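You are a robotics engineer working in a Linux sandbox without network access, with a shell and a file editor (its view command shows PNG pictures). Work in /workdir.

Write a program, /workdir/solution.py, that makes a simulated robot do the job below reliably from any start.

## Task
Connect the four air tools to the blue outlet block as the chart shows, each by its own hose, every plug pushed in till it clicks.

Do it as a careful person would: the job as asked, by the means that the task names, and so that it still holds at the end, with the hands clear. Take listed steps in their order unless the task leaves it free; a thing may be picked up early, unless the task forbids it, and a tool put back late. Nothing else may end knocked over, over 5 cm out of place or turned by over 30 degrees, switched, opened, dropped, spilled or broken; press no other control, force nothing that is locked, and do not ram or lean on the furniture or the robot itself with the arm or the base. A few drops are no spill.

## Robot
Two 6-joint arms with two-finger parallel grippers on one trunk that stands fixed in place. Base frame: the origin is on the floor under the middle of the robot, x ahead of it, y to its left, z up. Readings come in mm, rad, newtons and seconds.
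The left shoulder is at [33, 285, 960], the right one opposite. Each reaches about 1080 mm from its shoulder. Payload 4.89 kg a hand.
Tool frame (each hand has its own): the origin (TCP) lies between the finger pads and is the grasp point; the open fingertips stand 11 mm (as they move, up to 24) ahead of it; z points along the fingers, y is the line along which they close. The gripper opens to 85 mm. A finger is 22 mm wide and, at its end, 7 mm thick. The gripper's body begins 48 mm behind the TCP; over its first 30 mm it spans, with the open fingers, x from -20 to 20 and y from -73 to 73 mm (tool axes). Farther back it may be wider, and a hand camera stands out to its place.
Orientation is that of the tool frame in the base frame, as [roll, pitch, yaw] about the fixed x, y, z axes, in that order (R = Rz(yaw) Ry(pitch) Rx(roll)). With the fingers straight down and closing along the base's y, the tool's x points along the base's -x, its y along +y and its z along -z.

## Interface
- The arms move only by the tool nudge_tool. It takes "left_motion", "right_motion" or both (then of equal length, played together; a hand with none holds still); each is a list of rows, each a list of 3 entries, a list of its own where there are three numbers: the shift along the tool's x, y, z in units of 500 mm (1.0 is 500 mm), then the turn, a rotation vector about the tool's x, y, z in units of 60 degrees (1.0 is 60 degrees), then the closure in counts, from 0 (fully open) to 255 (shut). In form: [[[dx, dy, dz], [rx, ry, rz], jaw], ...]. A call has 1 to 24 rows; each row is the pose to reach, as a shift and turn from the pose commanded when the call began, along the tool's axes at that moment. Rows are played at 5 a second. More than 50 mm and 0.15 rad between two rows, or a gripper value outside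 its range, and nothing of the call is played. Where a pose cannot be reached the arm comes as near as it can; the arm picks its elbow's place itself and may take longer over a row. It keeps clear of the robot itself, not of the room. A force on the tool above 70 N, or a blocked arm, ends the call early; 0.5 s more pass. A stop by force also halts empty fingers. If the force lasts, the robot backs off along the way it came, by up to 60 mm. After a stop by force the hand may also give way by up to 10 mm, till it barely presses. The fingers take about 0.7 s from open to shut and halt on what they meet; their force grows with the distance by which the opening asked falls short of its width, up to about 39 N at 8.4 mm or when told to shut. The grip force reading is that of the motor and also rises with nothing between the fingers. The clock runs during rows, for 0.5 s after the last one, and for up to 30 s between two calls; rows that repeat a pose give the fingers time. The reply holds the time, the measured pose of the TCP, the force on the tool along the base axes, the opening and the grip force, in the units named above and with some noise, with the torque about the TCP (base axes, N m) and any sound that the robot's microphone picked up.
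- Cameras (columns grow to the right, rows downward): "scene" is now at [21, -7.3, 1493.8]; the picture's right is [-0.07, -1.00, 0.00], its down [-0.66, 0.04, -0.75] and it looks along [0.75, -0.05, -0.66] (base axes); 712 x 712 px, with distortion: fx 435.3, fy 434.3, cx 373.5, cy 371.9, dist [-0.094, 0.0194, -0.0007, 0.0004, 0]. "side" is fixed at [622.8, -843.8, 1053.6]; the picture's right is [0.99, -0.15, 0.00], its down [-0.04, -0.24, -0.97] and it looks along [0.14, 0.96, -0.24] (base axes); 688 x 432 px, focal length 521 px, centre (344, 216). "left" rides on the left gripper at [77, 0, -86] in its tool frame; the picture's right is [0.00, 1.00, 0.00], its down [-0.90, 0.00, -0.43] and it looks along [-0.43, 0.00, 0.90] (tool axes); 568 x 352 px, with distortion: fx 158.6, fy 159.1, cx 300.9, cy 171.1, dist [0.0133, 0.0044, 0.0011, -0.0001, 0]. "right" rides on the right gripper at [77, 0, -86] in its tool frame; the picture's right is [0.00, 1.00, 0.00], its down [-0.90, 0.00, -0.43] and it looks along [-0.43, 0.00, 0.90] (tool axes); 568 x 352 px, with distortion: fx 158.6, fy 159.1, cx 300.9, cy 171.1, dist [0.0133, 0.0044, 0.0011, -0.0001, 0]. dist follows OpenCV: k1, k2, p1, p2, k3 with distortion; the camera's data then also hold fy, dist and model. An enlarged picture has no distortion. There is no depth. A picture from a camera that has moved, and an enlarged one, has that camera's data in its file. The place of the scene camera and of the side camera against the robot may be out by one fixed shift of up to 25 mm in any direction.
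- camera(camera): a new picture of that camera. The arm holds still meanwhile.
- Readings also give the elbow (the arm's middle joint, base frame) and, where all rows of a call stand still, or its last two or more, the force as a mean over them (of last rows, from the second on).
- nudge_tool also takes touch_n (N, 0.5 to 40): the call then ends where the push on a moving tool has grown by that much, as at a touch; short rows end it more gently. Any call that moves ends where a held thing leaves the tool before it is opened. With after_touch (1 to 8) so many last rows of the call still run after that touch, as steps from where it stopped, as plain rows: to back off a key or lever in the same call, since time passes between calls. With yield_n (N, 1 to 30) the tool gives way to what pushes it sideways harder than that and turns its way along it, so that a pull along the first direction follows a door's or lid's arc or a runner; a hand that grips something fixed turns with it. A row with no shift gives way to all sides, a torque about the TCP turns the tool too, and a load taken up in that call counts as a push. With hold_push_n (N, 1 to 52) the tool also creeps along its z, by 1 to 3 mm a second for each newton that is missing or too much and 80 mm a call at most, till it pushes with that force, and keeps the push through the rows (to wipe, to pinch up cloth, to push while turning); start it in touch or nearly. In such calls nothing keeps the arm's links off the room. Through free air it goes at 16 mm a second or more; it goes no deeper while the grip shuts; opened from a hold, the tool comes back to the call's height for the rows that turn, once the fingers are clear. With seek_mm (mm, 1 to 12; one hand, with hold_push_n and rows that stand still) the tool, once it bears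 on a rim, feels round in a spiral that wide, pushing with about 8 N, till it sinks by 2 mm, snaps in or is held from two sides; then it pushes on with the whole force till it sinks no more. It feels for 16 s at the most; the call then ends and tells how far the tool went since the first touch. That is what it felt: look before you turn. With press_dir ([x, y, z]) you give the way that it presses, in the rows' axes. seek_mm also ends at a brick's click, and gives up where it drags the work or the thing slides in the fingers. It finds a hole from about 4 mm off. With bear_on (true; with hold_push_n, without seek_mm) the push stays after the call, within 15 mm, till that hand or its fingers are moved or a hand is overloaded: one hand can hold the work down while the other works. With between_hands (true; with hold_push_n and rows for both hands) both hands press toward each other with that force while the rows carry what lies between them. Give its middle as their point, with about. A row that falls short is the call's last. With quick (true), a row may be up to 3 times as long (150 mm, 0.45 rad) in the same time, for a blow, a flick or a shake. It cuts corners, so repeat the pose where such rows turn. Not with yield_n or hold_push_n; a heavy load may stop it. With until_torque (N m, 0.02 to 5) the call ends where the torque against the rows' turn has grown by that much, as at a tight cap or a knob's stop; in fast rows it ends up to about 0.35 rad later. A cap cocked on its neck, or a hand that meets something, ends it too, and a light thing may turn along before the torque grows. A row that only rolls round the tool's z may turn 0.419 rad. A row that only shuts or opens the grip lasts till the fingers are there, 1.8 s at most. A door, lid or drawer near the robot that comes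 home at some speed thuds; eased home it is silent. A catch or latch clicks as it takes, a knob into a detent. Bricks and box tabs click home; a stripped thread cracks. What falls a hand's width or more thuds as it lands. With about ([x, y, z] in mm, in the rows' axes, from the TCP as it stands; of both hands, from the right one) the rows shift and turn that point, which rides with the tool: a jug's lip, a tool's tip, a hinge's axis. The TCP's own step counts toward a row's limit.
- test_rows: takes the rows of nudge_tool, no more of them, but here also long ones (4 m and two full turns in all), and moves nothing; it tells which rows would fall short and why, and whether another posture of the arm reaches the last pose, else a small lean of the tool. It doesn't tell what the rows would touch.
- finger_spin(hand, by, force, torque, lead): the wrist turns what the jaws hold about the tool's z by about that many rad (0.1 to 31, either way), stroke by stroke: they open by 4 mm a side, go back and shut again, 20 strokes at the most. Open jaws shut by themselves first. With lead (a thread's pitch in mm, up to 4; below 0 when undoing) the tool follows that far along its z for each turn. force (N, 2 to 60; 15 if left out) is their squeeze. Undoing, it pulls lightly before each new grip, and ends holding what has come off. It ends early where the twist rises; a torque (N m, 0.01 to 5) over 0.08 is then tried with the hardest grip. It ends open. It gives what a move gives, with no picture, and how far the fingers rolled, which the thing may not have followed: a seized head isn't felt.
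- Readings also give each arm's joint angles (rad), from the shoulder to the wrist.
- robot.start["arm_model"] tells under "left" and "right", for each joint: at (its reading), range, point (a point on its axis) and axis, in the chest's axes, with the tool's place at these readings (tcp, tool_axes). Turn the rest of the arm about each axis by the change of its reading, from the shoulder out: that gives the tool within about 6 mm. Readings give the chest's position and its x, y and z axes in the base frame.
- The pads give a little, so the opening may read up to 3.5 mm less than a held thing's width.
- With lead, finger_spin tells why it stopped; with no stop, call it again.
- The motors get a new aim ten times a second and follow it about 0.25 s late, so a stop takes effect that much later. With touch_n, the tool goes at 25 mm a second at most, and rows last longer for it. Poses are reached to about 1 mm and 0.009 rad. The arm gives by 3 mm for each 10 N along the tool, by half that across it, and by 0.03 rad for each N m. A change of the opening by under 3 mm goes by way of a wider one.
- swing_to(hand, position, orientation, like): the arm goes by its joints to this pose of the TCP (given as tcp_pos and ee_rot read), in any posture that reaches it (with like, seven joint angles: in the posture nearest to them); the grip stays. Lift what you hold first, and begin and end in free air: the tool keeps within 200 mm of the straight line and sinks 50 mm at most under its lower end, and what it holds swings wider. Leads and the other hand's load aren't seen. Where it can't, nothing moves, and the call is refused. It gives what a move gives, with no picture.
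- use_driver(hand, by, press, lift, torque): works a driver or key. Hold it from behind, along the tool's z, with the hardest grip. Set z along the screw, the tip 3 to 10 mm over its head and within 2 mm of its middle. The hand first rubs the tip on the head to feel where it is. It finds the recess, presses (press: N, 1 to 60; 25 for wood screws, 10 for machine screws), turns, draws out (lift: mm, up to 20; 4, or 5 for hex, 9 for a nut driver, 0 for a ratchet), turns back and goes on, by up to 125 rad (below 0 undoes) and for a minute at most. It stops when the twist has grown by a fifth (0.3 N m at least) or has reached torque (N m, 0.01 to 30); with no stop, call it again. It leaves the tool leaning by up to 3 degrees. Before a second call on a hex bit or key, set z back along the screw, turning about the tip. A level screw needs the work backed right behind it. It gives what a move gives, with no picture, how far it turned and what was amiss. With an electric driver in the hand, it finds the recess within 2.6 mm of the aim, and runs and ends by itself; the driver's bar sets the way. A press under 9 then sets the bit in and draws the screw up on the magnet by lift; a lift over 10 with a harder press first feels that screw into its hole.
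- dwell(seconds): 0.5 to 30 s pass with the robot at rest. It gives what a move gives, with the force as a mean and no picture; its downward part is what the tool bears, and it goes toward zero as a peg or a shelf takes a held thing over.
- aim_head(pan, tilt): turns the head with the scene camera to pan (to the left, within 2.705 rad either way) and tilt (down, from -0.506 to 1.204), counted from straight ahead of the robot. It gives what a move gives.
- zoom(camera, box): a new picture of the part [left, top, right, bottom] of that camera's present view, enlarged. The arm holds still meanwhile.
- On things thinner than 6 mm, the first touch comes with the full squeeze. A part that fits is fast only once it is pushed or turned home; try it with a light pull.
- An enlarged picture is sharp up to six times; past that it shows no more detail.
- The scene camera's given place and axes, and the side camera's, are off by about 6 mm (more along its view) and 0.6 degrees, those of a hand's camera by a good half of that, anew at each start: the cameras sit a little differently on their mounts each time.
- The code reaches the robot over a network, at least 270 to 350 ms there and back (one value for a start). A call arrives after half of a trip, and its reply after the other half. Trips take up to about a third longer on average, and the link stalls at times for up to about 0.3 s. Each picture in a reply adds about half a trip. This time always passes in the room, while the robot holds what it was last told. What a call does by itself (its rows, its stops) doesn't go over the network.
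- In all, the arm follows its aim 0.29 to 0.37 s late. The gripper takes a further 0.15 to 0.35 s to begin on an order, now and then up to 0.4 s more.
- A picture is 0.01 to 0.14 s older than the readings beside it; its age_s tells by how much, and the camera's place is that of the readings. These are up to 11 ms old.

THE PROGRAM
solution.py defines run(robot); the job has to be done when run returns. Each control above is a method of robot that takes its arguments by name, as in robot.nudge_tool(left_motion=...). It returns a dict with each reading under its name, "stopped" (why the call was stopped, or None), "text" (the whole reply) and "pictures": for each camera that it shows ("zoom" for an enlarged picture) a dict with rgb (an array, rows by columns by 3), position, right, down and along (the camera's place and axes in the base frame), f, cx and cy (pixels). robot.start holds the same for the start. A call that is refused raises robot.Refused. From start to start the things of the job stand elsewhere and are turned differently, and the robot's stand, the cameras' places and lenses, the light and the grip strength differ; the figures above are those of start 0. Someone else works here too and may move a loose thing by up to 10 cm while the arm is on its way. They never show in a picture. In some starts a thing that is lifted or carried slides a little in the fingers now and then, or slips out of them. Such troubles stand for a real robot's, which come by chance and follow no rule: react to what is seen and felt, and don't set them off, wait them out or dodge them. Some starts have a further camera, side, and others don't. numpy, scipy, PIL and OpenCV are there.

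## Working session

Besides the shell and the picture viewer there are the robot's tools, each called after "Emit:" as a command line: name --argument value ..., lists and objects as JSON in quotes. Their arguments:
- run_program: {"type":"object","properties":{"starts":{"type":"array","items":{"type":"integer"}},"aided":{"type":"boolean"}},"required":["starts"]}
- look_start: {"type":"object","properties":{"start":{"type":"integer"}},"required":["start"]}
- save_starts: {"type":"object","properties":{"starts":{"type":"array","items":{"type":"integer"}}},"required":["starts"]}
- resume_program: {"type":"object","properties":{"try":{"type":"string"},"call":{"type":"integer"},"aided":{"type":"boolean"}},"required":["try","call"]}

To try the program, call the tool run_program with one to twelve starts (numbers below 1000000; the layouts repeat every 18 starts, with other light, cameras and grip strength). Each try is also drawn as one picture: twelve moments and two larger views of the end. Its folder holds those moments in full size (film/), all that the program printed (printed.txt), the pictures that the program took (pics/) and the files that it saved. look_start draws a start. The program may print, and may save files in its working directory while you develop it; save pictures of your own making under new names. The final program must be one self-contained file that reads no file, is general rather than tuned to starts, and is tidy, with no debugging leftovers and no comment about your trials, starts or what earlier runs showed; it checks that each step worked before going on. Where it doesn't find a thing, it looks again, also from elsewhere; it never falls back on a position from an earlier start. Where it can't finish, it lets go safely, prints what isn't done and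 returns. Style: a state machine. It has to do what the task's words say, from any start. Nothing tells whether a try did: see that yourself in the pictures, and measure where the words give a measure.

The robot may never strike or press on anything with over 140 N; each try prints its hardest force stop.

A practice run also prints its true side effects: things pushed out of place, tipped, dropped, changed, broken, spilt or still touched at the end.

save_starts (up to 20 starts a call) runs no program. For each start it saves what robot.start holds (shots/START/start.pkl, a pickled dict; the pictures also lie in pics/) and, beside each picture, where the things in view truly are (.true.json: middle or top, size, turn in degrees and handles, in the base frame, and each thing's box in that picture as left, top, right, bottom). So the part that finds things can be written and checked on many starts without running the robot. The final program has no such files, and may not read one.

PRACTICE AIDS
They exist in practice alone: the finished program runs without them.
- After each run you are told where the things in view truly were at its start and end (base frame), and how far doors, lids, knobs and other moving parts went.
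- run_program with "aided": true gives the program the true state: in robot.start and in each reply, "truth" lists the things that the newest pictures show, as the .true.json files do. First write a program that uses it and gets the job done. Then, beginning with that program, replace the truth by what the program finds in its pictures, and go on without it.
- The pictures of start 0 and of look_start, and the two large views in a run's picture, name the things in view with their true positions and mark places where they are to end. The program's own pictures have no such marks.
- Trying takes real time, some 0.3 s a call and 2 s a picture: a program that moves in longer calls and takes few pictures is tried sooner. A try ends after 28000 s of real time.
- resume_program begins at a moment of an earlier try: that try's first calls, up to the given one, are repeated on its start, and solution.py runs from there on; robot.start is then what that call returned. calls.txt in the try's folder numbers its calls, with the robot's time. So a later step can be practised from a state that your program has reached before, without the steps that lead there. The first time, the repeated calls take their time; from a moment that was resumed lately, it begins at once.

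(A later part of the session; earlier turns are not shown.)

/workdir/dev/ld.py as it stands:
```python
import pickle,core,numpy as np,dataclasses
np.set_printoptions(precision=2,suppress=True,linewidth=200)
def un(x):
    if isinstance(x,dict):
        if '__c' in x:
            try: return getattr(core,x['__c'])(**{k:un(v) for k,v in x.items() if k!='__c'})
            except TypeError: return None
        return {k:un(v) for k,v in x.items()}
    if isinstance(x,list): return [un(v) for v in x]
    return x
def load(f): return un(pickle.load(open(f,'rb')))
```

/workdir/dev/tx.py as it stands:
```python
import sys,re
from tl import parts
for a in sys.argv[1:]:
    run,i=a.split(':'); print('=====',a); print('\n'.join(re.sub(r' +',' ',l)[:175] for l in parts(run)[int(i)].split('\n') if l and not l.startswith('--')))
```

```bash
cd /workdir/dev; cp -r ../src ../old/src_019; python tl.py 19.80 19.74 19.84 19.72 | cut -c1-170
```

```text
19.80:0 - yellow 5 right firm [-0 -287 24]   | clicked  
19.80:1 - blue 4 left firm [-54 335 24]   | clicked  
19.80:2 - green 2 left firm [-169 260 24]   | clicked  
19.80:3 T yellow 1 left lean -15 firm [-28 256 26]   | DROP 1 
19.80:5 T yellow 1 left light [-284 -69 -228] HANG   | 
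19.80:6 T yellow 1 left firm [-149 -120 24]   | clicked  
19.80:7 - red 3 right lean 15 firm [-50 -247 26]   | clicked  
19.80:8 T green 6 right firm [-147 -250 24]   | clicked  
19.80:9 T red 0 left lean -15 light [16 288 26]   | 
19.80:10 T red 0 left firm [-53 294 24]   | clicked  
19.80:11 T blue 7 left hose [-187 71 24] DRAW to [-172 -18 24] plug -37 -22 52 | 
19.80:12 - blue 4 left firm [-21 -23 62] INMOUTH   | clicked  
19.80:13 T blue 7 left hose [-228 -5 66] DRAW to [-139 -170 24] plug -24 60 7 |  l:F6
19.80:14 T blue 7 left hose [-156 2 42] DRAW to [-172 -207 24] plug -38 110 7 |  w:F9
19.80:15 - blue 4 left firm [-21 -25 61] INMOUTH   | clicked  
19.80:16 T blue 7 right hose [-187 -115 26] DRAW to [-97 -310 24] plug -115 -27 7 |  l:F3stopped w:F12
19.80:17 - blue 4 left firm [-23 -26 61] INMOUTH   | clicked  
19.80:18 T blue 7 right firm [-95 -206 24]   | DROP 7 
19.80:20 T blue 7 right hose [-159 -64 32] DRAW to [-114 25 24] plug -236 -70 -175 | 
19.80:22 T blue 7 left hose [-174 -17 39] DRAW to [-69 -107 24] plug -232 -11 -166 | 
19.80:24 T blue 7 left hose [-118 -40 40] DRAW to [-117 4 24] plug -419 -22 3 | 
19.80:27 T blue 7 left hose [-201 -39 38] DRAW to [-111 -205 24] plug -246 -3 -44 | 
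19.80:29 T blue 7 right hose [-171 -137 36] DRAW to [-66 -197 24] plug -406 -117 5 | 
19.80:30 T blue 7 right lean 22 light [-23 -187 27]   | 
19.80:31 T blue 7 right firm [-59 -216 24]   | clicked  
19.74:0 - red 3 right tilt 12 firm [-70 -169 25]   | clicked  
19.74:1 - yellow 5 right lean 15 firm [-41 -147 26]   | clicked  
19.74:2 - green 6 right firm [-198 -291 24]   | clicked  
19.74:3 - blue 4 left tilt 12 firm [-44 334 25]   | the plug slipped out. 
19.74:4 - blue 4 left light [-88 357 24]   | 
19.74:5 - blue 4 left tilt 12 firm [-63 321 25]   | the plug doesn't go in. 
19.74:6 T yellow 1 left firm [-117 277 24]   | DROP 1 
19.74:8 T yellow 1 left light [-282 -70 -227] HANG   | 
19.74:9 T yellow 1 left firm [-148 -16 24]   | clicked  
19.74:10 T green 2 left firm [-156 191 24]   | clicked  
19.74:11 - blue 7 right firm [-172 -185 24]   | clicked  
19.74:12 T red 0 left firm [20 348 24]   | clicked  
19.74:13 T blue 4 right hose [-174 -146 24] DRAW to [-130 -341 24] plug -22 -54 9 | 
19.74:14 T blue 4 right tilt 6 lean -15 firm [-69 -132 27]   | DROP 4 
19.74:16 T green 6 right firm [-23 -159 62] INMOUTH   | clicked  
19.74:18 T blue 4 left light [-285 -82 -144] HANG   | 
19.74:19 T blue 4 right tilt 6 firm [-125 76 25]   | the plug didn't snap in. 
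19.74:20 T blue 4 right tilt 6 lean 15 firm [-71 -3 35]   | the plug didn't snap in. 
19.74:21 T blue 4 right tilt 12 lean 15 light [-42 -16 36] SHOVE   | 
19.74:22 T blue 4 right tilt 6 firm [-89 -14 25]   | the plug didn't snap in. 
19.74:23 T blue 4 right tilt 6 firm [-25 -25 63] INMOUTH   | clicked  
19.84:0 - blue 4 left firm [-196 178 24]   | clicked  
19.84:1 T blue 7 right firm [-123 -354 24]   | clicked  
19.84:2 - green 2 left firm [-142 158 24]   | clicked  
19.84:3 - yellow 5 right firm [-30 -296 24]   | clicked  
19.84:4 T green 6 right firm [-178 -310 24]   | DROP 6 
19.84:6 T green 6 right light [-282 66 -229] HANG   | 
19.84:7 T green 6 right firm [-205 173 24]   | clicked  
19.84:8 T yellow 1 left firm [-98 207 24]   | clicked  
19.84:9 - red 3 left hose [-72 20 24] DRAW to [-72 65 24] plug -149 -199 7/1 248 7 | 
19.84:10 - red 0 left light [19 290 24]   | 
19.84:11 - red 0 left firm [-50 275 24]   | clicked  
19.84:12 T red 3 left hose [-105 151 27] DRAW to [-105 181 24] plug -139 -185 7 | 
19.84:13 T red 3 right light [-130 -161 24]   | 
19.84:14 T red 3 left hose [-114 146 24] DRAW to [-144 266 24] plug -130 -169 7 | 
19.84:15 T red 3 left firm [-117 -41 24]   | DROP 3 
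19.84:17 T blue 4 left firm [-22 -23 60] INMOUTH   | clicked  
19.84:19 T blue 7 right firm [-21 -221 60] INMOUTH   | clicked  
19.84:21 T red 3 right light [-283 83 -108] HANG   | 
19.84:22 - red 0 left firm [-20 223 60] INMOUTH   | clicked  
19.84:23 T red 3 right hose [-118 -76 44] DRAW to [-88 43 24] plug -131 -168 15 | 
19.84:24 T red 3 right light [-102 -74 33]   | the fingers didn't close on it alone. 
19.84:25 T red 3 right lean -15 light [-94 -73 34]   | 
19.84:26 T red 3 right light [-101 -74 31]   | 
19.84:27 T red 3 right light [-100 -75 31]   | 
19.84:28 T red 3 left lean 15 firm [-105 -79 34]   | clicked  
19.72:0 - blue 4 right firm [-185 137 24]   | clicked  
19.72:1 T blue 7 right firm [-150 -362 24]   | clicked  
19.72:2 - yellow 5 right lean 15 firm [-22 -268 26]   | clicked  
19.72:3 T yellow 1 left firm [-59 90 24]   | DROP 1 
19.72:5 T yellow 1 left light [-277 -41 -206] HANG   | 
19.72:6 T yellow 1 left firm [-149 39 24]   | clicked  
19.72:7 - green 2 left tilt 6 firm [-152 254 25]   | clicked  
19.72:8 T green 6 right lean 22 light [-23 -254 27]   | 
19.72:9 T green 6 right firm [-63 -277 24]   | clicked  
19.72:10 - red 3 left hose [-40 262 24] DRAW to [-130 262 24] plug -48 358 7/6 -116 7 | 
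19.72:11 - red 0 left firm [-130 352 24]   | clicked  
19.72:12 T red 3 left hose [-137 106 24] DRAW to [-183 256 24] plug 0 -103 7 | 
19.72:13 T red 3 right tilt 6 firm [-111 35 25]   | DROP 3 
19.72:15 T yellow 1 left firm [-22 158 61] INMOUTH   | clicked  
19.72:17 - green 6 right firm [-20 -158 61] INMOUTH   | clicked  
19.72:19 T red 3 right light [-289 49 -128] HANG   | 
19.72:20 T red 3 right tilt 6 firm [-135 -90 25]   | clicked  
19.72:21 T green 2 left hose [-203 44 27] DRAW to [-143 -0 24] plug -128 119 8 | 
19.72:22 T green 2 left tilt 6 firm [-97 87 25]   | DROP 2 
19.72:24 T green 2 left light [-273 -144 -227] HANG   | 
19.72:25 T green 2 left tilt 6 firm [-146 -112 25]   | clicked  
```

```bash
cd /workdir/dev; python tx.py 19.74:5 | cut -c1-200; python tx.py 19.74:19 | cut -c1-200;  python tx.py 19.74:20 | cut -c1-200
```

```text
===== 19.74:5
 c127 t235
 yellow 62 [5, None] [-12.5 -74.9 44.1] y0 p3 q0.76 [-109.5 313.5 7. ] y78 p3 q0.73
 blue 62 [None, None] [-59.6 331.7 7. ] y69 p2 q0.74 [-170.5 -130.4 7. ] y-91 p-0 q0.63
 red 61 [3, None] [-12.5 25. 43.7] y1 p3 q0.79 [ 25.6 352.7 8.3] y46 p5 q0.80
 green 62 [6, None] [ -12.6 -160. 44.6] y1 p0 q0.76 [-143.4 199. 7. ] y77 p3 q0.69
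 TASK blue 4 left tilt 12 lean 0 firm place [-6.4 0. 20.7] [-63.3 321.9 25.9] 
 fit approach [-0.9 0. 0. ] dyaw 0.01 dpitch 0.00 q 0.80
 c136 t252 l 12 {'touch_n': 8.0} [820.8 333.1 766.7] e [2.6 2.1 2.3] F [ 0.6 -0.4 0.4] gap 20.7 
 c137 t254 l 2 [818.7 330. 767. ] e [ 0.6 -0.6 0.8] F [-0.4 0.3 -0.1] gap 20.7 
 c138 t256 l 3 [818.7 330. 766.9] e [ 0.6 -0.6 0.7] F [-0. 0. -0.1] gap 15.7 
 place [-6.9 0. 20. ] grip 26.8
 c139 t261 l 24 [837.8 -18.3 806.1] e [ 2.2 -2.8 2.7] F [0. 0.5 0.3] gap 15.7 
 c140 t263 l 2 [837.9 -18.1 806.2] e [ 2.3 -2.6 2.8] F [ 0.3 0.4 -0.2] gap 15.7 
 fit line_up [-1.9 0.4 -0. ] dyaw -0.00 dpitch 0.01 q 0.60
 c142 t265 l 3 [844.8 -14.6 802.2] e [-0.8 1.1 -1.2] F [0.6 1. 0.9] gap 15.7 
 c143 t266 l 2 [845.8 -14.7 803.2] e [ 0.2 1. -0.2] F [-0.1 -0.5 -0.6] gap 15.7 
 place [-5.9 0.2 19.8] grip 26.2
 c144 t268 l 4 [849.6 -15. 803. ] e [-0.7 1.5 -0.5] F [-0.4 0.4 -0.1] gap 13.9 
 c145 t269 l 3 [851.3 -15.3 803.3] e [-1.2 1.6 -0.4] F [-4.2 3.7 -0. ] gap 13.3 
 c146 t271 l 3 [852.5 -15.4 803.4] e [-2.2 0.9 -0.5] F [-8.5 4.2 0.3] gap 13.3 
 c147 t272 l 3 [853.7 -15.3 803.6] e [-3.2 0.2 -0.4] F [-13.6 3.3 1.2] gap 13.3 
 c148 t274 l 3 [854.5 -15.3 803.6] e [-4.6 -0.3 -0.7] F [-17. 2.5 1. ] gap 13.3 
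 c149 t275 l 3 [855.8 -15.2 803.3] e [-5.5 -0.5 -1.1] F [-17.7 2.2 1. ] gap 13.3 
 c150 t277 l 3 [857.3 -15.3 803.3] e [-6.2 -0.7 -1.5] F [-18.6 1.7 -0.6] gap 13.3 
 c151 t278 l 3 [859.3 -15.3 803.2] e [-6.4 -0.9 -1.6] F [-19.2 4. 0.3] gap 13.3 
 c152 t280 l 3 [861.6 -15. 803.1] e [-6.3 -1.3 -2. ] F [-20.5 1.1 -0. ] gap 13.3 
 c153 t282 l 3 [863.8 -14.8 803.3] e [-6.3 -0.9 -2. ] F [-20.9 0.8 0.1] gap 13.3 
 c154 t283 l 3 [865.8 -15.3 802.9] e [-6.5 -1. -2.5] F [-20.7 2.9 0.8] gap 13.3 
 c155 t285 l 3 [867.9 -15.1 803.5] e [-6.6 -1.2 -2.5] F [-19.4 0.5 -1. ] gap 13.3 
>> The blue hose: the plug doesn't go in.
 c156 t287 l 8 [832.7 -14.8 803.4] e [ 0.1 0.9 -0. ] F [ 0.2 0.3 -0.5] gap 13.3 
 c157 t288 l 1 [832. -14.7 806.1] e [ 0.1 1. -0.3] F [-0.4 0.2 -0.4] gap 13.3 
 c158 t292 l 11 {'touch_n': 6.0} [796.2 -16.5 831.5] e [-0.2 1.8 0.1] F [-0.1 0.4 0. ] gap 13.3 
 c159 t296 l 14 {'touch_n': 6.0} [796.7 -17. 770.6] e [0.3 1.3 4.5] F [ 0.4 -1. 2. ] gap 13.3 stopped in row 14 (left hand): the force on the tool changed 
 c160 t299 l 10 [792.6 -21.3 865.9] e [-0.2 0.5 -0.1] F [ 0. -0.2 1.2] gap 20.9 
===== 19.74:19
 c403 t816
 yellow 62 [1, 5] [-12.5 160.4 44.3] y0 p1 q0.74 [-12.9 -74.9 44.3] y0 p1 q0.75
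 blue 61 [7, None] [ -13.3 -225.2 44.8] y0 p-1 q0.73 [-125.9 85. 10.4] y90 p-17 q0.65
 red 61 [0, 3] [-12.4 225.4 44.2] y-0 p1 q0.75 [-12.8 25.1 43.9] y1 p2 q0.79
 green 61 [2, 6] [-12.8 74.5 44.6] y2 p1 q0.76 [ -12.8 -159.8 44.8] y0 p0 q0.76
 TASK blue 4 right tilt 6 lean 0 firm place [-6.8 0. 18.9] [-125.9 76.3 25.1] 
 fit approach [3.5 0.2 0. ] dyaw -0.00 dpitch -0.00 q 0.79
 c412 t834 r 13 {'touch_n': 8.0} [754.8 90.4 765.2] e [-1.3 1. 1.7] F [-1.1 -1.8 4.5] gap 21.0 
 c413 t836 r 2 [756.1 90.1 764.9] e [ 0. 1. -1.6] F [-1.6 0.9 4. ] gap 21.0 
 c414 t838 r 3 [756.5 89.8 765.1] e [ 0.4 0.7 -1.4] F [-2. -0.1 4.6] gap 15.9 
 place [-6.3 0. 17.2] grip 26.0
 c415 t839 r 1 [756.5 88.9 766.2] e [ 0.4 0.1 -3.3] F [-0.5 -0.2 0.1] gap 15.9 
 c416 t849 r 22 {'touch_n': 6.0} [838.8 -16.8 798.9] e [ 0.4 -1.3 -2.8] F [ 0.1 0.1 -0.2] gap 15.9 
 fit line_up [ 0.4 -0.6 0. ] dyaw 0.01 dpitch -0.01 q 0.59
 c418 t851 r 3 [848.3 -14.8 801. ] e [ 1.1 0.4 -0.7] F [0.2 0.1 0. ] gap 15.9 
 c419 t852 r 2 [846.4 -15. 801.6] e [-0.8 0.2 -0.1] F [0.4 0.9 0.8] gap 15.9 
 place [-6.6 -0.3 17.2] grip 27.0
 c420 t854 r 4 [851.4 -15.2 802.7] e [-1.6 -0.1 0.7] F [0.1 0.2 0.1] gap 15.9 
 c421 t856 r 3 [853.5 -15. 801.4] e [-1.7 0.1 -0. ] F [-0. -0.3 -0.5] gap 15.9 
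 c422 t857 r 3 [855.7 -14.8 801.7] e [-1.7 0.5 0.2] F [ 0. -0.2 -0.4] gap 15.9 
 c423 t859 r 3 [858.3 -14.9 801.9] e [-1.3 0.7 0.4] F [ 0.1 -0. -0.2] gap 15.9 
 c424 t860 r 3 [858.6 -15.2 802. ] e [-3.2 0.6 0.7] F [-2.8 0.7 0.1] gap 15.9 
 c425 t862 r 3 [858.8 -15.2 802.2] e [-5.2 0.4 1. ] F [-9.5 0. 0.4] gap 15.9 
 c426 t864 r 3 [859.1 -15.1 802.5] e [-7.1 0.5 1.5] F [-18. -3.2 2.7] gap 15.9 
 c427 t865 r 3 [860.2 -15.2 802.8] e [-8.2 1.2 1.5] F [-19.4 -1.9 4.2] gap 15.9 
 c428 t867 r 3 [862.2 -15.2 802.8] e [-8.4 1.7 1.1] F [-19.6 -2.4 4.6] gap 15.9 
 c429 t868 r 3 [863.9 -15. 803.1] e [-8.9 2.5 0.9] F [-19.4 -0.1 3.1] gap 15.9 
 c430 t870 r 3 [866.7 -15.1 804. ] e [-8.3 2.5 1.8] F [-18.6 -0. 4.5] gap 15.9 
 c431 t871 r 3 [869.9 -15.1 803.6] e [-7.3 2.6 1.6] F [-18.9 -0.2 4.2] gap 15.1 
 c432 t873 r 6 [869.6 -15.3 803.3] e [-2.7 2.4 1.3] F [-6.7 1.8 1.3] gap 15.1 
 c433 t875 r 3 [869.5 -16.1 802.8] e [-1.7 1.6 0.8] F [-3.9 1.1 0.2] gap 15.1 
>> The blue hose: the plug didn't snap in.
 c434 t878 r 9 [865.7 -17. 864.8] e [-2.4 0.7 -1.2] F [-0.4 0.6 0.7] gap 23.7 
===== 19.74:20
 c434 t878
 yellow 62 [1, 5] [-12.6 160.3 44.4] y0 p1 q0.74 [-12.8 -74.9 44.3] y0 p1 q0.76
 blue 61 [7, None] [ -13.4 -225.1 44.6] y0 p-0 q0.74 [-68.4 10.4 14.3] y54 p-2 q0.43
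 red 61 [0, 3] [-12.4 225.5 44.3] y-0 p1 q0.76 [-12.9 25.1 43.9] y1 p2 q0.79
 green 61 [2, 6] [-12.8 74.6 44.6] y2 p1 q0.76 [ -12.6 -159.8 44.7] y-0 p-0 q0.76
 TASK blue 4 right tilt 6 lean 15 firm place [-11.8 0. 22.9] [-71.7 -3.7 35.6] 
 fit approach [ 3.1 -1.9 -0.1] dyaw -0.10 dpitch -0.00 q 0.70
 c443 t897 r 13 {'touch_n': 8.0} [812.6 8.6 773.3] e [ 0.3 0.5 -0.9] F [-0.7 0.4 -0.5] gap 20.5 
 c444 t898 r 2 [812.5 8.8 772.6] e [0.5 0.3 0.2] F [ 0. -0.1 -0.9] gap 20.5 
 c445 t900 r 3 [812.6 7.9 772.5] e [ 0.6 -0.6 0.1] F [ 0.2 0.1 -0.1] gap 13.5 
 place [-11.9 0. 18.2] grip 26.8
 c446 t901 r 1 [812.6 7.7 774.7] e [ 0.2 -0.1 -0.6] F [ 0.1 -0.2 0.3] gap 13.5 
 c447 t908 r 18 {'touch_n': 6.0} [833.6 -16.5 801.8] e [ 0.9 -1. -0.3] F [-0. -0.4 -0.2] gap 13.5 
 fit line_up [-1.1 -0.3 -0.1] dyaw 0.01 dpitch -0.01 q 0.63
 c449 t910 r 3 [841.2 -14.3 803.3] e [-1.1 1.1 1.1] F [-0.3 1. -0.3] gap 13.5 
 c450 t912 r 2 [843.4 -14.2 802.1] e [ 1.1 1.2 -0.1] F [-0.9 0.3 -0.4] gap 13.5 
 c451 t913 r 2 [842.2 -15.7 802.4] e [-0.1 -0.3 0.2] F [-0.5 -0.5 -1.1] gap 13.5 
 place [-11.3 -0.1 18.2] grip 26.2
 c452 t915 r 4 [847.1 -16.5 800.6] e [-0.3 -1.3 -1.2] F [-1.6 -0.3 -1.9] gap 13.5 
 c453 t916 r 3 [850. -15.7 800.7] e [ 0.4 -1.2 -1.6] F [-3. -1.5 -3.7] gap 13.5 
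 c454 t918 r 3 [851.4 -15.7 800.8] e [-0.4 -1.2 -1.5] F [-2.9 -0.6 -4.3] gap 13.5 
 c455 t919 r 3 [852.6 -15.3 800.5] e [-1.4 -0.9 -1.6] F [-6.5 -2. -2.8] gap 13.5 
 c456 t921 r 3 [852.9 -15.2 800.6] e [-3.3 -0.4 -1.9] F [-12.7 -2.3 -2.9] gap 13.5 
 c457 t922 r 3 [853. -15.2 800.7] e [-5.4 0.2 -2.1] F [-15.6 -1. -2.1] gap 13.5 
 c458 t924 r 3 [854.5 -15.2 802.1] e [-6.1 0.4 -1.1] F [-17.5 -1.5 -1.1] gap 13.5 
 c459 t926 r 3 [855.5 -15. 802.6] e [-7.3 0.9 -0.4] F [-20.4 -1.5 -0.4] gap 13.5 
 c460 t927 r 3 [857.8 -15. 802.4] e [-7.2 1.4 -0.3] F [-21.1 -0.1 0.6] gap 13.5 
 c461 t928 r 3 [859.5 -15.3 802.6] e [-7.7 1.2 -0.1] F [-21.1 1.1 0.9] gap 13.5 
 c462 t930 r 3 [862.2 -15.2 802.6] e [-7.2 0.9 -0.2] F [-21.5 0. 0.9] gap 13.5 
 c463 t932 r 3 [864.3 -15.4 802.2] e [-7.3 0.7 -0.6] F [-21.3 1.4 0.2] gap 13.5 
 c464 t934 r 6 [863.7 -16.2 802.4] e [-2.4 -0.1 -0.4] F [-4.8 1.7 -3.2] gap 13.5 
>> The blue hose: the plug didn't snap in.
 c465 t938 r 9 [863.2 -17.2 866.6] e [ 0.2 -1.1 0.6] F [-0.2 0. -0.8] gap 21.4 
```

```bash
cd /workdir/dev; python tx.py 19.74:22 | cut -c1-200; python tx.py 19.74:23 | cut -c1-200; grep -n "blue" ../runs/019_start80/log.txt | tail -32 | cut -c1-150
```

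```text
===== 19.74:22
 c480 t972
 yellow 61 [1, 5] [-12.4 160.3 44.5] y0 p1 q0.73 [-12.6 -74.9 44.3] y0 p2 q0.76
 blue 61 [7, None] [ -13.6 -225. 44.6] y0 p-0 q0.74 [-86.2 -6.9 10.1] y66 p-14 q0.70
 red 61 [0, 3] [-12.2 225.4 44.3] y-0 p1 q0.75 [-12.7 25.1 44. ] y0 p2 q0.79
 green 62 [2, 6] [-12.8 74.7 44.5] y2 p1 q0.76 [ -12.9 -159.7 44.8] y0 p-0 q0.75
 TASK blue 4 right tilt 6 lean 0 firm place [-6.8 0. 18.9] [-89.7 -14.9 25.1] 
 fit approach [ 2.9 -0. 0. ] dyaw -0.04 dpitch -0.00 q 0.80
 c489 t988 r 12 {'touch_n': 8.0} [793.2 -2.6 765. ] e [-0.5 -0.2 1.5] F [ 0.4 -0.8 -0.4] gap 20.8 
 c490 t989 r 2 [793. -2.8 765. ] e [-0.7 -0.2 -0. ] F [ 0. -0.5 0.6] gap 20.8 
 c491 t991 r 3 [793. -2.8 765.2] e [-0.7 -0.2 0.2] F [-0. 0.2 0.5] gap 15.6 
 place [-7.4 -0. 17.4] grip 26.6
 c492 t992 r 1 [792.2 -2.8 768.4] e [-1.3 0.1 0.4] F [-0.2 -0.5 -0.5] gap 15.6 
 c493 t1000 r 19 {'touch_n': 6.0} [836.9 -17. 801.6] e [-0.4 -1.5 -0.2] F [ 0.2 0.1 -0.3] gap 15.6 
 fit line_up [ 0.5 -0.7 0.1] dyaw 0.00 dpitch -0.01 q 0.62
 c495 t1002 r 3 [846. -15.1 802.2] e [-0.1 0.1 0.4] F [0.4 0.7 0.3] gap 15.6 
 place [-7.6 -0.3 17.4] grip 26.2
 c496 t1004 r 4 [851. -14.1 801.4] e [-0.2 1. -0.3] F [-0.2 -0. -0.4] gap 15.6 
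 c497 t1005 r 3 [852.9 -14. 801.3] e [-0.5 1.7 -0.6] F [ 0.2 0. -0.3] gap 15.6 
 c498 t1007 r 3 [855.9 -15.1 802.4] e [0.3 1.3 0.2] F [-0.1 0. -0.2] gap 15.6 
 c499 t1008 r 3 [856.3 -15. 802.5] e [-1.5 1.5 0.6] F [-4.7 -0.7 1.4] gap 15.6 
 c500 t1010 r 3 [856.6 -15.1 802.6] e [-3.4 1.7 0.7] F [-12.1 -0.7 3.5] gap 15.6 
 c501 t1011 r 3 [856.8 -15.1 802.7] e [-5.4 1.9 0.4] F [-18.3 -1.5 4.2] gap 15.6 
 c502 t1013 r 3 [859.6 -15.5 805.6] e [-4.8 1.9 2.7] F [-16.3 1.1 4.4] gap 15.6 
 c503 t1014 r 3 [860.3 -15.3 805.2] e [-6.3 1.6 3.4] F [-17.6 -1.4 6.5] gap 15.6 
 c504 t1016 r 3 [863.4 -15.1 802.1] e [-5.4 2.1 0.7] F [-13.8 -1.4 3.8] gap 13.3 
 c505 t1017 r 3 [864.4 -15.3 802.1] e [-6.6 2.3 -0.2] F [-19.3 -2.2 3.5] gap 13.3 
 c506 t1019 r 3 [865.5 -15.4 802. ] e [-7.7 2.6 -1.1] F [-21.2 -0.6 0.8] gap 13.3 
 c507 t1020 r 3 [867.1 -15.5 802.1] e [-8.3 2.5 -1.1] F [-21.4 0.1 -0.2] gap 13.3 
 c508 t1022 r 3 [870.2 -15.1 802.2] e [-7.4 2.7 -0.9] F [-22. -2.4 1.3] gap 13.3 
 c509 t1024 r 6 [869.9 -15.3 801.9] e [-2. 2.5 -1.2] F [-5.1 2.9 -1.8] gap 13.3 
 c510 t1026 r 3 [869.9 -15.3 801.9] e [-1.3 2.5 -1.2] F [-1.2 3.4 -3.5] gap 13.3 
>> The blue hose: the plug didn't snap in.
 c511 t1029 r 9 [868.2 -18.3 867.5] e [ 0.1 -0.5 1.5] F [ 1.1 1. -0.8] gap 21.1 
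===== 19.74:23
 c511 t1029
 yellow 62 [1, 5] [-12.4 160.3 44.3] y0 p1 q0.73 [-12.8 -74.9 44.2] y0 p2 q0.76
 blue 62 [4, 7] [-17.1 -25.1 45.7] y1 p-4 q0.60 [ -13.2 -225.2 44.7] y0 p-0 q0.74
 red 61 [0, 3] [-12.4 225.5 44.2] y-0 p1 q0.76 [-12.7 25.1 43.9] y1 p3 q0.79
 green 62 [2, 6] [-12.7 74.7 44.4] y2 p2 q0.77 [ -12.9 -159.9 44.7] y0 p0 q0.75
 TASK blue 4 right tilt 6 lean 0 firm place [-6.8 0. 18.9] [-25.9 -25.1 63.7] INMOUTH 
 fit approach [0.5 0.1 0.1] dyaw 0.02 dpitch 0.00 q 0.82
 c520 t1045 r 12 {'touch_n': 8.0} [858.1 -15.9 804.3] e [ 1.2 -0.5 2.1] F [ 0.3 0.6 -0.1] gap 29.7 
 c521 t1046 r 2 [857.2 -14.8 803.3] e [ 0.5 0.6 -0.9] F [0.9 0.2 0.8] gap 29.7 
 c522 t1048 r 3 [857.1 -15. 803.3] e [ 0.4 0.4 -0.9] F [-0.6 -0.5 -0. ] gap 13.6 
 place [-6.6 -0. 16.7] grip 26.4
 c523 t1050 r 3 [857.1 -15.1 803.3] e [-1.6 0.8 0.5] F [-7.2 -0.3 3.9] gap 13.6 
 c524 t1052 r 3 [857.5 -15.1 803.5] e [-3.4 1.2 1.1] F [-12.6 -1.1 3.1] gap 13.6 
 c525 t1053 r 3 [857.9 -15.4 803.4] e [-5.2 1.4 1.7] F [-15.9 0.1 3.9] gap 13.6 
 c526 t1055 r 3 [860.7 -15.4 803. ] e [-4.6 1.5 1.7] F [-12.9 1. 3.6] gap 13.6 snap 
 c527 t1056 r 3 [862.1 -15.4 802.5] e [-5.4 1.4 1.5] F [-15.4 0.2 3.7] gap 13.6 
 c528 t1058 r 3 [863.2 -15.4 801.6] e [-6.5 1.4 0.6] F [-17.4 -0.1 4.7] gap 13.6 
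 c529 t1059 r 3 [863.8 -15.4 801.3] e [-8.1 1.5 -0.6] F [-20.6 -0.2 3.7] gap 13.6 
 c530 t1061 r 6 [863.6 -15.5 801. ] e [-3.3 1.4 -0.9] F [-7. 2.2 0.8] gap 13.6 
 c531 t1063 r 3 [863.5 -15.5 801. ] e [-2.6 1.4 -0.9] F [-2.4 3.1 0. ] gap 13.6 
 c532 t1065 r 4 [863.4 -15.5 800.9] e [-1.2 1.4 -1. ] F [ 1.2 3.7 -0.1] gap 13.6 
>> The blue hose has clicked into coupler 4.
 c533 t1068 r 9 [859.8 -18.8 866.7] e [-1.6 -1.9 0.7] F [ 0.3 -0.1 -0.2] gap 29.7 
426:   TASK blue 4 left tilt 0 lean 0 firm place [-7.  0. 17.] [-21.2 -25.8  61.5] INMOUTH 
444:>> The blue hose has clicked into coupler 4.
449:    blue 60  [4, None] [-12.3 -24.4  44. ] y-0 p2 q0.64 [-115.7  -27.3    7.1] y50 p9 q0.54
453:   TASK blue 7 right tilt 0 lean 0 hose place [ 0.  0. 21.] [-187.  -115.5   26.8]  DRAW to [ -97.7 -310.8   24. ]
470:    blue 61  [4, None] [-16.2 -26.1  44.4] y3 p0 q0.64 [ -89.2 -207.5    7. ] y-11 p3 q0.72
474:   TASK blue 4 left tilt 0 lean 0 firm place [-7.  0. 17.] [-23.2 -26.1  61.4] INMOUTH 
494:>> The blue hose has clicked into coupler 4.
499:    blue 61  [4, None] [-12.  -24.6  44.1] y-0 p1 q0.63 [ -88.8 -207.8    7. ] y-11 p6 q0.70
503:   TASK blue 7 right tilt 0 lean 0 firm place [-7.  0. 17.] [ -95.7 -206.4   24. ]  
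518:    blue 60 NOTWHOLE [4, None] [-12.  -24.4  44.2] y-0 p1 q0.63 [-464.7  -39.5    3. ] y172 p0 q0.00
524:    blue 53  [4, None] [-12.1 -24.4  44.2] y-0 p1 q0.64 [-236.7  -70.7 -175. ] y-105 p-75 q0.67
528:   TASK blue 7 right tilt 0 lean 0 hose place [ 0.  0. 21.] [-159.5  -64.5   32.1]  DRAW to [-114.2   25.3   24. ]
543:    blue 60 NOTWHOLE [4, None] [-12.1 -24.3  44.1] y-0 p1 q0.64 [-441.    75.1    3. ] y159 p0 q0.00
549:    blue 53  [4, None] [-12.3 -24.2  44.3] y-1 p1 q0.64 [-232.2  -11.5 -166.3] y-129 p-66 q0.61
553:   TASK blue 7 left tilt 0 lean 0 hose place [ 0.  0. 21.] [-174.3  -17.1   39. ]  DRAW to [ -69.6 -107.5   24. ]
568:    blue 60 NOTWHOLE [4, None] [-12.4 -24.5  44.2] y0 p1 q0.64 [-415.8  -10.3    3. ] y163 p0 q0.00
574:    blue 60 NOTWHOLE [4, None] [-12.  -24.3  44. ] y-0 p2 q0.64 [-419.9  -22.4    3.2] y167 p0 q0.00
578:   TASK blue 7 left tilt 0 lean 0 hose place [ 0.  0. 21.] [-118.   -40.5   40.8]  DRAW to [-117.8    4.5   24. ]
593:    blue 60 NOTWHOLE [4, None] [-12.7 -24.5  44. ] y0 p1 q0.64 [-401.    39.9    5.8] y158 p0 q0.00
599:    blue 60 NOTWHOLE [4, None] [-12.8 -24.4  44.2] y-0 p1 q0.65 [-400.4   46.2    3.2] y157 p0 q0.00
605:    blue 44  [4, None] [-12.6 -24.4  44.1] y-0 p1 q0.69 [-246.3   -3.3  -44.6] y70 p-70 q0.41
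609:   TASK blue 7 left tilt 0 lean 0 hose place [ 0.  0. 21.] [-201.1  -39.9   38.6]  DRAW to [-111.7 -205.2   24. ]
624:    blue 60 NOTWHOLE [4, None] [-12.9 -25.3  43.8] y1 p2 q0.64 [-400.8 -104.6    3.1] y169 p0 q0.00
630:    blue 60 NOTWHOLE [4, None] [-12.9 -25.3  44. ] y1 p2 q0.64 [-406.5 -117.6    5.8] y173 p0 q0.00
634:   TASK blue 7 right tilt 0 lean 0 hose place [ 0.  0. 21.] [-171.6 -137.1   36.7]  DRAW to [ -66.8 -197.4   24. ]
649:    blue 62  [4, None] [-13.7 -25.4  44.9] y2 p-1 q0.63 [  -8.9 -179.4    7. ] y-0 p5 q0.65
653:   TASK blue 7 right tilt 0 lean 22 light place [-14.    0.   22.1] [ -23.  -187.5   27.5]  
671:    blue 62  [4, None] [-13.8 -25.1  44.6] y1 p-1 q0.63 [ -54.9 -221.3    7. ] y-49 p-2 q0.76
675:   TASK blue 7 right tilt 0 lean 0 firm place [-7.  0. 17.] [ -59.4 -216.    24. ]  
703:>> The blue hose has clicked into coupler 7.
708:    blue 61  [4, 7] [-13.7 -25.2  44.4] y1 p-0 q0.64 [ -12.1 -224.7   44. ] y0 p1 q0.75
715:>> The blue hose is connected.
```

```bash
cd /workdir/dev; python tl.py 19.78 19.82 19.75 19.86 19.83 19.73 19.85 19.76 | grep -v "firm.*| clicked *$" | cut -c1-150; grep -c ASTRAY ../runs/019*/log.txt
```

```text
19.78:4 T blue 4 right firm [-180 147 24]   | DROP 4 
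19.78:6 T blue 4 left light [-280 -222 -229] HANG   | 
19.78:10 T yellow 1 left hose [-49 171 24] DRAW to [-124 156 24] plug -5 196 7 | 
19.78:11 T yellow 1 left firm [-85 178 24]   | DROP 1 
19.78:13 T yellow 1 left light [-283 61 -178] HANG   | 
19.78:14 T yellow 1 left lean 30 light [-138 191 27]   | 
19.78:15 T yellow 1 left light [-87 217 24] SHOVE   | the fingers landed on something. 
19.78:16 T yellow 1 left hose [-127 172 24] DRAW to [-172 52 24] plug -83 215 7 | 
19.82:4 - blue 7 right lean 22 light [-30 -157 27]   | 
19.82:6 T yellow 1 left firm [-141 255 24]   | DROP 1 
19.82:8 T yellow 1 left light [-283 -68 -228] HANG   | 
19.82:11 T green 6 right light [-150 -201 24] SHOVE   | 
19.82:12 T green 6 right firm [-131 -234 24]   | DROP 6 
19.82:14 T green 6 right light [-283 81 -221] HANG   | 
19.82:15 T green 6 left hose [-159 74 47] DRAW to [-114 89 24] plug -138 240 7 | 
19.82:16 T green 6 left hose [-224 180 24] DRAW to [-150 -14 24] plug -142 245 7 | 
19.82:17 T green 6 left hose [-152 64 26] DRAW to [-152 -130 24] plug -137 92 7 | 
19.82:18 T green 6 right light [-166 -124 24] SHOVE   | the fingers didn't close on it alone. 
19.75:5 T green 6 right firm [-85 -275 24]   | DROP 6 
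19.75:7 T green 6 right light [-282 -11 -210] HANG   | 
19.75:8 T red 3 right light [-115 -144 24] SHOVE   | the fingers landed on something. 
19.75:9 T yellow 1 left light [-159 100 24] SHOVE   | 
19.75:11 T red 3 left hose [-136 158 32] DRAW to [-166 233 24] plug -139 -144 7 | 
19.75:13 T yellow 1 left lean 15 firm [-139 120 26]   | the plug doesn't go in. 
19.75:14 T yellow 1 left firm [-59 154 30]   | the plug didn't snap in. 
19.86:2 - red 3 left tilt 12 lean 15 firm [-49 -282 28]   | 
19.86:4 T yellow 5 left tilt 6 firm [-89 -209 25]   | DROP 5 
19.86:6 T yellow 5 right light [-282 1 -171] HANG   | 
19.86:10 T blue 7 right firm [-150 -229 24]   | the plug didn't snap in. 
19.86:13 T red 0 left lean -15 firm [10 292 26]   | DROP 0 
19.86:15 T red 0 left light [-285 -12 -219] HANG   | 
19.86:16 T red 0 left hose [-206 -62 28] DRAW to [-176 117 24] plug -142 -70 9 | 
19.83:3 T red 0 left firm [-115 318 24]   | DROP 0 
19.83:5 T red 0 left light [-282 17 -226] HANG   | 
19.83:7 T red 0 left light [-264 78 -214] HANG   | 
19.83:12 T blue 4 left firm [-178 140 24]   | DROP 4 
19.83:14 T blue 4 left light [-282 -207 -227] HANG   | 
19.83:16 T blue 4 left light [-271 -234 -221] HANG   | 
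19.73:5 T green 6 right lean -15 firm [-110 -155 26]   | DROP 6 
19.73:7 T green 6 right light [-283 -57 -182] HANG   | 
19.73:10 T red 0 left firm [14 363 24]   | DROP 0 
19.73:12 T red 0 left light [-285 95 -194] HANG   | 
19.73:13 T red 0 left firm [-206 319 24]   | the plug didn't snap in. 
19.85:5 T green 6 right firm [-129 -302 24]   | DROP 6 
19.85:7 T green 6 right light [-282 68 -229] HANG   | 
19.85:10 T yellow 1 left lean -15 light [18 287 26]   | 
19.85:11 T yellow 1 left firm [-54 285 24]   | DROP 1 
19.85:13 T yellow 1 left light [-285 -82 -228] HANG   | 
19.76:3 T green 6 right firm [-51 -277 24]   | DROP 6 
19.76:5 T green 6 right light [-283 70 -228] HANG   | 
19.76:10 T red 0 left firm [-26 298 24]   | DROP 0 
19.76:12 T red 0 left light [-286 0 -221] HANG   | 
../runs/019_start72/log.txt:2
../runs/019_start73/log.txt:1
../runs/019_start74/log.txt:1
../runs/019_start75/log.txt:0
../runs/019_start76/log.txt:0
../runs/019_start78/log.txt:0
../runs/019_start80/log.txt:0
../runs/019_start82/log.txt:0
../runs/019_start83/log.txt:1
../runs/019_start84/log.txt:1
../runs/019_start85/log.txt:0
../runs/019_start86/log.txt:0
```

```bash
cd /workdir/dev; grep -h -B3 -A2 ASTRAY ../runs/019*/log.txt | cut -c1-260; python tx.py 19.83:5 | cut -c1-200; python tx.py 19.83:14 | cut -c1-200
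```

```text
-- withdraw c304 t656
   c305 t660 r 10  [506.  107.9 869.7] e [ 13.4 -25.8   4.3] F [-0.2 -0.1  0.6] gap 21.5   
-- survey c305 t660
   ASTRAY time_s: 664.5 left_tcp_pos: [812.4, 156.1, 954.3] left_ee_rot: [3.138, 0.004, 3.138] left_force: [-0.1, 0.6, 0.0] left_wrist_torque: [0.03, 0.01, -0.01] left_finger_gap: 85.2 left_gripper_force: 0.1 l
   c306 t664 r 20  [ 849.4 -237.9  957.9] e [40.2 -2.5  2.9] F [ 0.2 -0.1  0.4] gap 84.8   
    yellow 62  [1, 5] [-15.1 158.7  44.5] y2 p0 q0.72 [-12.6 -74.5  45.3] y-1 p-2 q0.76
--
   place [-7.4  0.  18.1] grip 43.7
>> DROP 2
   c456 t969 l 24  [ 505.2 -115.6  777.3] e [3.7 9.1 3. ] F [-0.5  0.1  0.9] gap 15.6   
   ASTRAY time_s: 970.8 left_tcp_pos: [503.4, -117.6, 776.4] left_ee_rot: [3.137, 0.101, -0.768] left_force: [-1.0, 0.0, 0.2] left_wrist_torque: [-0.01, 0.0, -0.01] left_finger_gap: 15.6 left_gripper_force: 43.
   c457 t971 l 3  [ 503.4 -117.6  776.4] e [13.8 26.8  8.8] F [-1.   0.   0.2] gap 15.6   
-- withdraw c457 t971
--
-- choose c176 t324
-- survey c176 t324
   c177 t330 r 5  [ 702.1 -235.2  986.4] e [22.8 -4.6  0.4] F [0.3 0.  0.6] gap 85.2   
   ASTRAY time_s: 333.4 left_tcp_pos: [529.3, 354.9, 987.7] left_ee_rot: [3.136, 0.434, 3.133] left_force: [0.4, 1.1, -0.5] left_wrist_torque: [0.0, 0.02, -0.01] left_finger_gap: 85.3 left_gripper_force: 0.1 le
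   c180 t333 r 6  [ 556.4 -345.9  988.6] e [ 28.6 -10.7   2.2] F [-0.3  0.2 -0.9] gap 85.2   
    yellow 62  [5, None] [-12.4 -74.9  43.9] y-0 p3 q0.75 [-103.2  331.4    7. ] y90 p2 q0.70
--
   c110 t194 l 3  [836.2 343.4 766.1] e [-0.8 -0.1 -0.1] F [-1.2  0.8  3.4] gap 15.4   
   place [-6.9 -0.  19.3] grip 26.6
-- carry c110 t194
   ASTRAY time_s: 196.8 left_tcp_pos: [826.9, 278.1, 829.3] left_ee_rot: [-3.14, 0.208, -2.152] left_force: [-0.7, 0.5, -0.2] left_wrist_torque: [-0.02, 0.02, 0.03] left_finger_gap: 0.0 left_gripper_force: 20.1
   c111 t197 l 24  [826.9 278.1 829.3] e [ -7.6 293.6  18.2] F [-0.7  0.5 -0.2] gap 0.0 stopped in row 10 (left hand): the held thing left the tool;  
>> The blue hose: the plug slipped out.
--
   c289 t582 l 3  [604.2 249.  764.5] e [ 0.2  0.8 -1.4] F [-0.1  0.1  0.6] gap 15.5   
   place [-6.3  0.  16.1] grip 23.8
>> DROP 4
   ASTRAY time_s: 586.9 left_tcp_pos: [406.7, -34.2, 771.6] left_ee_rot: [3.138, -0.007, -0.764] left_force: [0.5, 0.1, 0.6] left_wrist_torque: [0.01, 0.03, -0.01] left_finger_gap: 15.5 left_gripper_force: 23.3
   c290 t587 l 22  [406.7 -34.2 771.6] e [18.4 26.1  4.8] F [0.5 0.1 0.6] gap 15.5   
-- withdraw c290 t587
--
   c138 t272 r 10  [452.2  61.  869. ] e [ 13.9 -18.5   3.9] F [-0.7  0.1 -0.5] gap 23.1   
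-- survey c138 t272
   c139 t277 r 20  [ 785.1 -137.3  958.4] e [26.1 -1.9  3.4] F [0.  1.1 0.4] gap 85.3   
   ASTRAY time_s: 280.8 left_tcp_pos: [607.8, 361.5, 957.6] left_ee_rot: [3.137, 0.438, 3.138] left_force: [-0.1, 0.1, -0.1] left_wrist_torque: [-0.05, 0.01, 0.0] left_finger_gap: 85.5 left_gripper_force: 0.0 l
   c142 t281 r 6  [ 639.3 -249.5  959.9] e [31.5 -9.2  4.7] F [-0.1 -0.6  0.5] gap 85.3   
    yellow 62  [5, None] [-12.7 -75.   44. ] y-0 p2 q0.76 [-98.3 213.6   7. ] y94 p2 q0.63
===== 19.83:5
 c120 t220
 yellow 62 [None, None] [-64.8 320.7 7. ] y83 p1 q0.68 [ -79.1 -157.1 7. ] y-86 p4 q0.62
 blue 61 [None, None] [-109.7 -353.1 7. ] y-87 p1 q0.70 [-122.8 125.8 7. ] y88 p0 q0.59
 red 60 [3, None] [-12.9 24.4 43.5] y1 p3 q0.77 [-279. 16.8 -237. ] y106 p-82 q0.75
 green 61 [2, 6] [-12.5 74.7 43.7] y1 p3 q0.74 [ -13.4 -159.9 44.4] y0 p1 q0.76
 TASK red 0 left tilt 0 lean 0 light place [ 4. 0. 10.] [-282.8 17.3 -226.9] HANG 
 fit approach [3.4 6.8 0. ] dyaw 0.02 dpitch -0.03 q 0.75
 c135 t248 l 13 {'touch_n': 8.0} [504.4 126.4 512.4] e [2.5 0.6 0.5] F [ 0.1 -0.9 -0.7] gap 45.1 
 c136 t250 l 2 [502.7 125.9 511.1] e [-0.1 0.2 0.1] F [ 0.2 -1. -0.8] gap 45.1 
 c137 t252 l 3 [502.7 126. 511.1] e [-0.1 0.3 0.1] F [-0.2 0. -0.1] gap 15.2 
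 place [ 3.5 -0. 5.9] grip 24.3
 >> aside to [-160.1 76.5 12.9]
 c138 t253 l 1 [500.9 126.8 513. ] e [ 0.2 0.8 -0.2] F [ 0.5 -0.3 -1. ] gap 15.2 
 c139 t271 l 24 {'touch_n': 6.0} [571.4 168.5 818.9] e [-0.1 1.5 0.1] F [ 0. 0.8 -0.6] gap 15.2 
 c140 t274 l 6 {'touch_n': 6.0} [622.8 186.9 819.5] e [-0. 1.5 0.7] F [-0.1 0.6 0.1] gap 15.2 
 c141 t278 l 14 {'touch_n': 6.0} [623.6 185.8 765.2] e [ 0.8 0.4 11.7] F [-0.1 -0.2 0.5] gap 15.2 stopped in row 13 (left hand): the force on the tool changed 
 c142 t281 l 10 [623.3 187.9 865.2] e [-0.4 2. -0.5] F [-0.1 0.3 -0.5] gap 44.7 
===== 19.83:14
 c297 t598
 yellow 61 [1, 5] [-12.4 159.7 43.3] y0 p4 q0.70 [-13.1 -75.4 43.8] y1 p3 q0.75
 blue 60 [7, None] [ -13.5 -224.8 44.3] y0 p1 q0.73 [-278.6 -208.6 -237.8] y119 p-78 q0.62
 red 61 [0, 3] [-12.1 224.8 43.1] y0 p4 q0.72 [-13. 24.5 43.5] y1 p3 q0.78
 green 62 [2, 6] [-12.7 74.8 43.7] y1 p3 q0.75 [ -13.5 -159.8 44.9] y0 p-2 q0.74
 TASK blue 4 left tilt 0 lean 0 light place [ 4. 0. 10.] [-282.4 -207.9 -227.7] HANG 
 fit approach [6.2 7.9 0. ] dyaw 0.01 dpitch -0.02 q 0.65
 c312 t624 l 13 {'touch_n': 8.0} [ 502.9 -100.3 513.1] e [ 0.1 -0.9 2. ] F [-0.9 0. 0.1] gap 45.2 
 c313 t625 l 2 [502.6 -99.1 511.1] e [ 0.7 0.2 -0.9] F [-0.7 -0.3 0. ] gap 45.2 
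 c314 t627 l 3 [502.5 -99.2 511.3] e [ 0.6 0.1 -0.7] F [0.1 0.1 0.1] gap 13.8 
 place [ 3.4 -0. 7.3] grip 23.9
 >> aside to [-141. -143.3 14.3]
 c315 t628 l 1 [500. -99.3 513.7] e [ 0.1 -0.4 -0.5] F [ 0.1 0.1 -1. ] gap 13.8 
 c316 t646 l 24 {'touch_n': 6.0} [574.9 -56.5 820.7] e [-0.6 0.4 0.4] F [-0.8 -0.3 0.4] gap 13.8 
 c317 t650 l 7 {'touch_n': 6.0} [642.5 -34.2 819.1] e [ 0.1 0.1 -1.2] F [-0.2 0.2 0. ] gap 13.8 
 c318 t654 l 14 {'touch_n': 6.0} [642. -33.3 769.3] e [-0.4 1. 14.3] F [ 1.1 -0.6 -0.4] gap 13.8 stopped in row 13 (left hand): the force on the tool changed 
 c319 t657 l 10 [640.2 -32.5 864.7] e [-1.8 0.7 -1. ] F [ 1. -0.2 -0.4] gap 44.5 
```

```bash
cd /workdir/dev; python tx.py 19.84:25 | cut -c1-170; python tx.py 19.84:26 | cut -c1-170; python top.py 19.84:21:28 >/dev/null
```

```text
===== 19.84:25
 c476 t1029
 yellow 61 [1, 5] [-12.8 159.2 43.5] y1 p1 q0.73 [-13.1 -75.4 44.3] y1 p1 q0.77
 blue 61 [4, 7] [-13. -24.3 44.2] y-0 p1 q0.63 [ -12.6 -223.1 43.8] y-3 p1 q0.75
 red 54 [0, None] [-12.4 224.6 43.5] y1 p3 q0.74 [-91.7 -85.1 12.8] y-50 p-9 q0.62
 green 61 [2, 6] [-13. 75.4 44.1] y-1 p2 q0.78 [ -12.6 -158.6 44. ] y-1 p1 q0.78
 TASK red 3 right tilt 0 lean -15 light place [-14. 0. 20.5] [-94.1 -73.2 34.5] 
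 fit approach [3.3 2.2 0. ] dyaw 0.16 dpitch -0.00 q 0.80
 c485 t1046 r 12 {'touch_n': 8.0} [741.1 -15.5 773.1] e [ 1.2 -0.5 0.8] F [0.6 0.1 1.4] gap 21.3 
 c486 t1047 r 2 [740.2 -15.4 773.1] e [ 0. -0.4 0.1] F [-0.5 0.3 0.7] gap 21.3 
 c487 t1049 r 3 [740.1 -15.4 773.2] e [-0.1 -0.4 0.2] F [-0.2 0.3 0.5] gap 13.8 
 place [-13.6 0. 18.3] grip 34.9
 >> aside to [-100.3 -36.4 25.3]
 c488 t1051 r 1 [740.7 -15.6 776. ] e [-0.3 -0.9 0.1] F [-0.4 -0.6 -0.6] gap 13.8 
 c489 t1057 r 17 {'touch_n': 6.0} [732.6 23.2 830.1] e [ 0.1 -0.5 -0.6] F [ 0.3 -0.3 -0.4] gap 13.8 
 c490 t1061 r 14 {'touch_n': 6.0} [731.2 23.5 769.6] e [-1.3 -0.2 4.2] F [ 0.4 0. -0.2] gap 13.8 stopped in row 14 (right hand): the force on the tool change 
 c491 t1064 r 10 [731.4 24.6 865.4] e [0.1 1.1 0.3] F [-0.5 0.4 0.1] gap 21.5 
===== 19.84:26
 c491 t1064
 yellow 61 [1, 5] [-12.5 159.3 43.4] y1 p2 q0.73 [-13.2 -75.5 44. ] y1 p1 q0.76
 blue 62 [4, 7] [-13.1 -24.3 44.3] y-1 p0 q0.62 [ -12.8 -223.1 43.8] y-2 p1 q0.75
 red 56 [0, None] [-12.3 224.6 43.5] y0 p3 q0.74 [-97.1 -84.2 11.7] y-65 p-11 q0.71
 green 61 [2, 6] [-13.2 75.3 44. ] y-0 p2 q0.77 [ -12.8 -158.6 43.9] y-1 p1 q0.78
 TASK red 3 right tilt 0 lean 0 light place [-14. 0. 17.] [-101.7 -74.6 31. ] 
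 fit approach [0.9 1.2 0. ] dyaw 0.07 dpitch -0.00 q 0.81
 c500 t1083 r 13 {'touch_n': 8.0} [732.7 -14.2 767.5] e [ 1. 0.6 -1.1] F [-0.5 -0.7 -0.6] gap 20.9 
 c501 t1084 r 2 [731.7 -15.3 767.5] e [ 0.1 -0.7 -0.2] F [0.8 0.3 0.7] gap 20.9 
 c502 t1086 r 3 [731.7 -15.3 767.4] e [ 0.1 -0.7 -0.3] F [ 0.1 0.1 -0.1] gap 15.1 
 place [-13.2 0. 12.7] grip 34.7
 >> aside to [-100.3 -36.8 19.7]
 c503 t1088 r 1 [731.7 -15.4 769.5] e [-0.2 -0.3 -1.1] F [0.4 0. 0.8] gap 15.1 
 c504 t1094 r 15 {'touch_n': 6.0} [732.6 22. 823.3] e [ 0. -1.3 -1.8] F [-0.2 0.1 -0.2] gap 15.1 
 c505 t1098 r 14 {'touch_n': 6.0} [732.6 22.6 764.2] e [ 0. -0.7 4.4] F [0. 0.4 1. ] gap 15.1 stopped in row 14 (right hand): the force on the tool change 
 c506 t1101 r 10 [733.8 23. 865.2] e [1.3 0.5 0.1] F [ 0.7 -0.4 0.1] gap 22.6 
```

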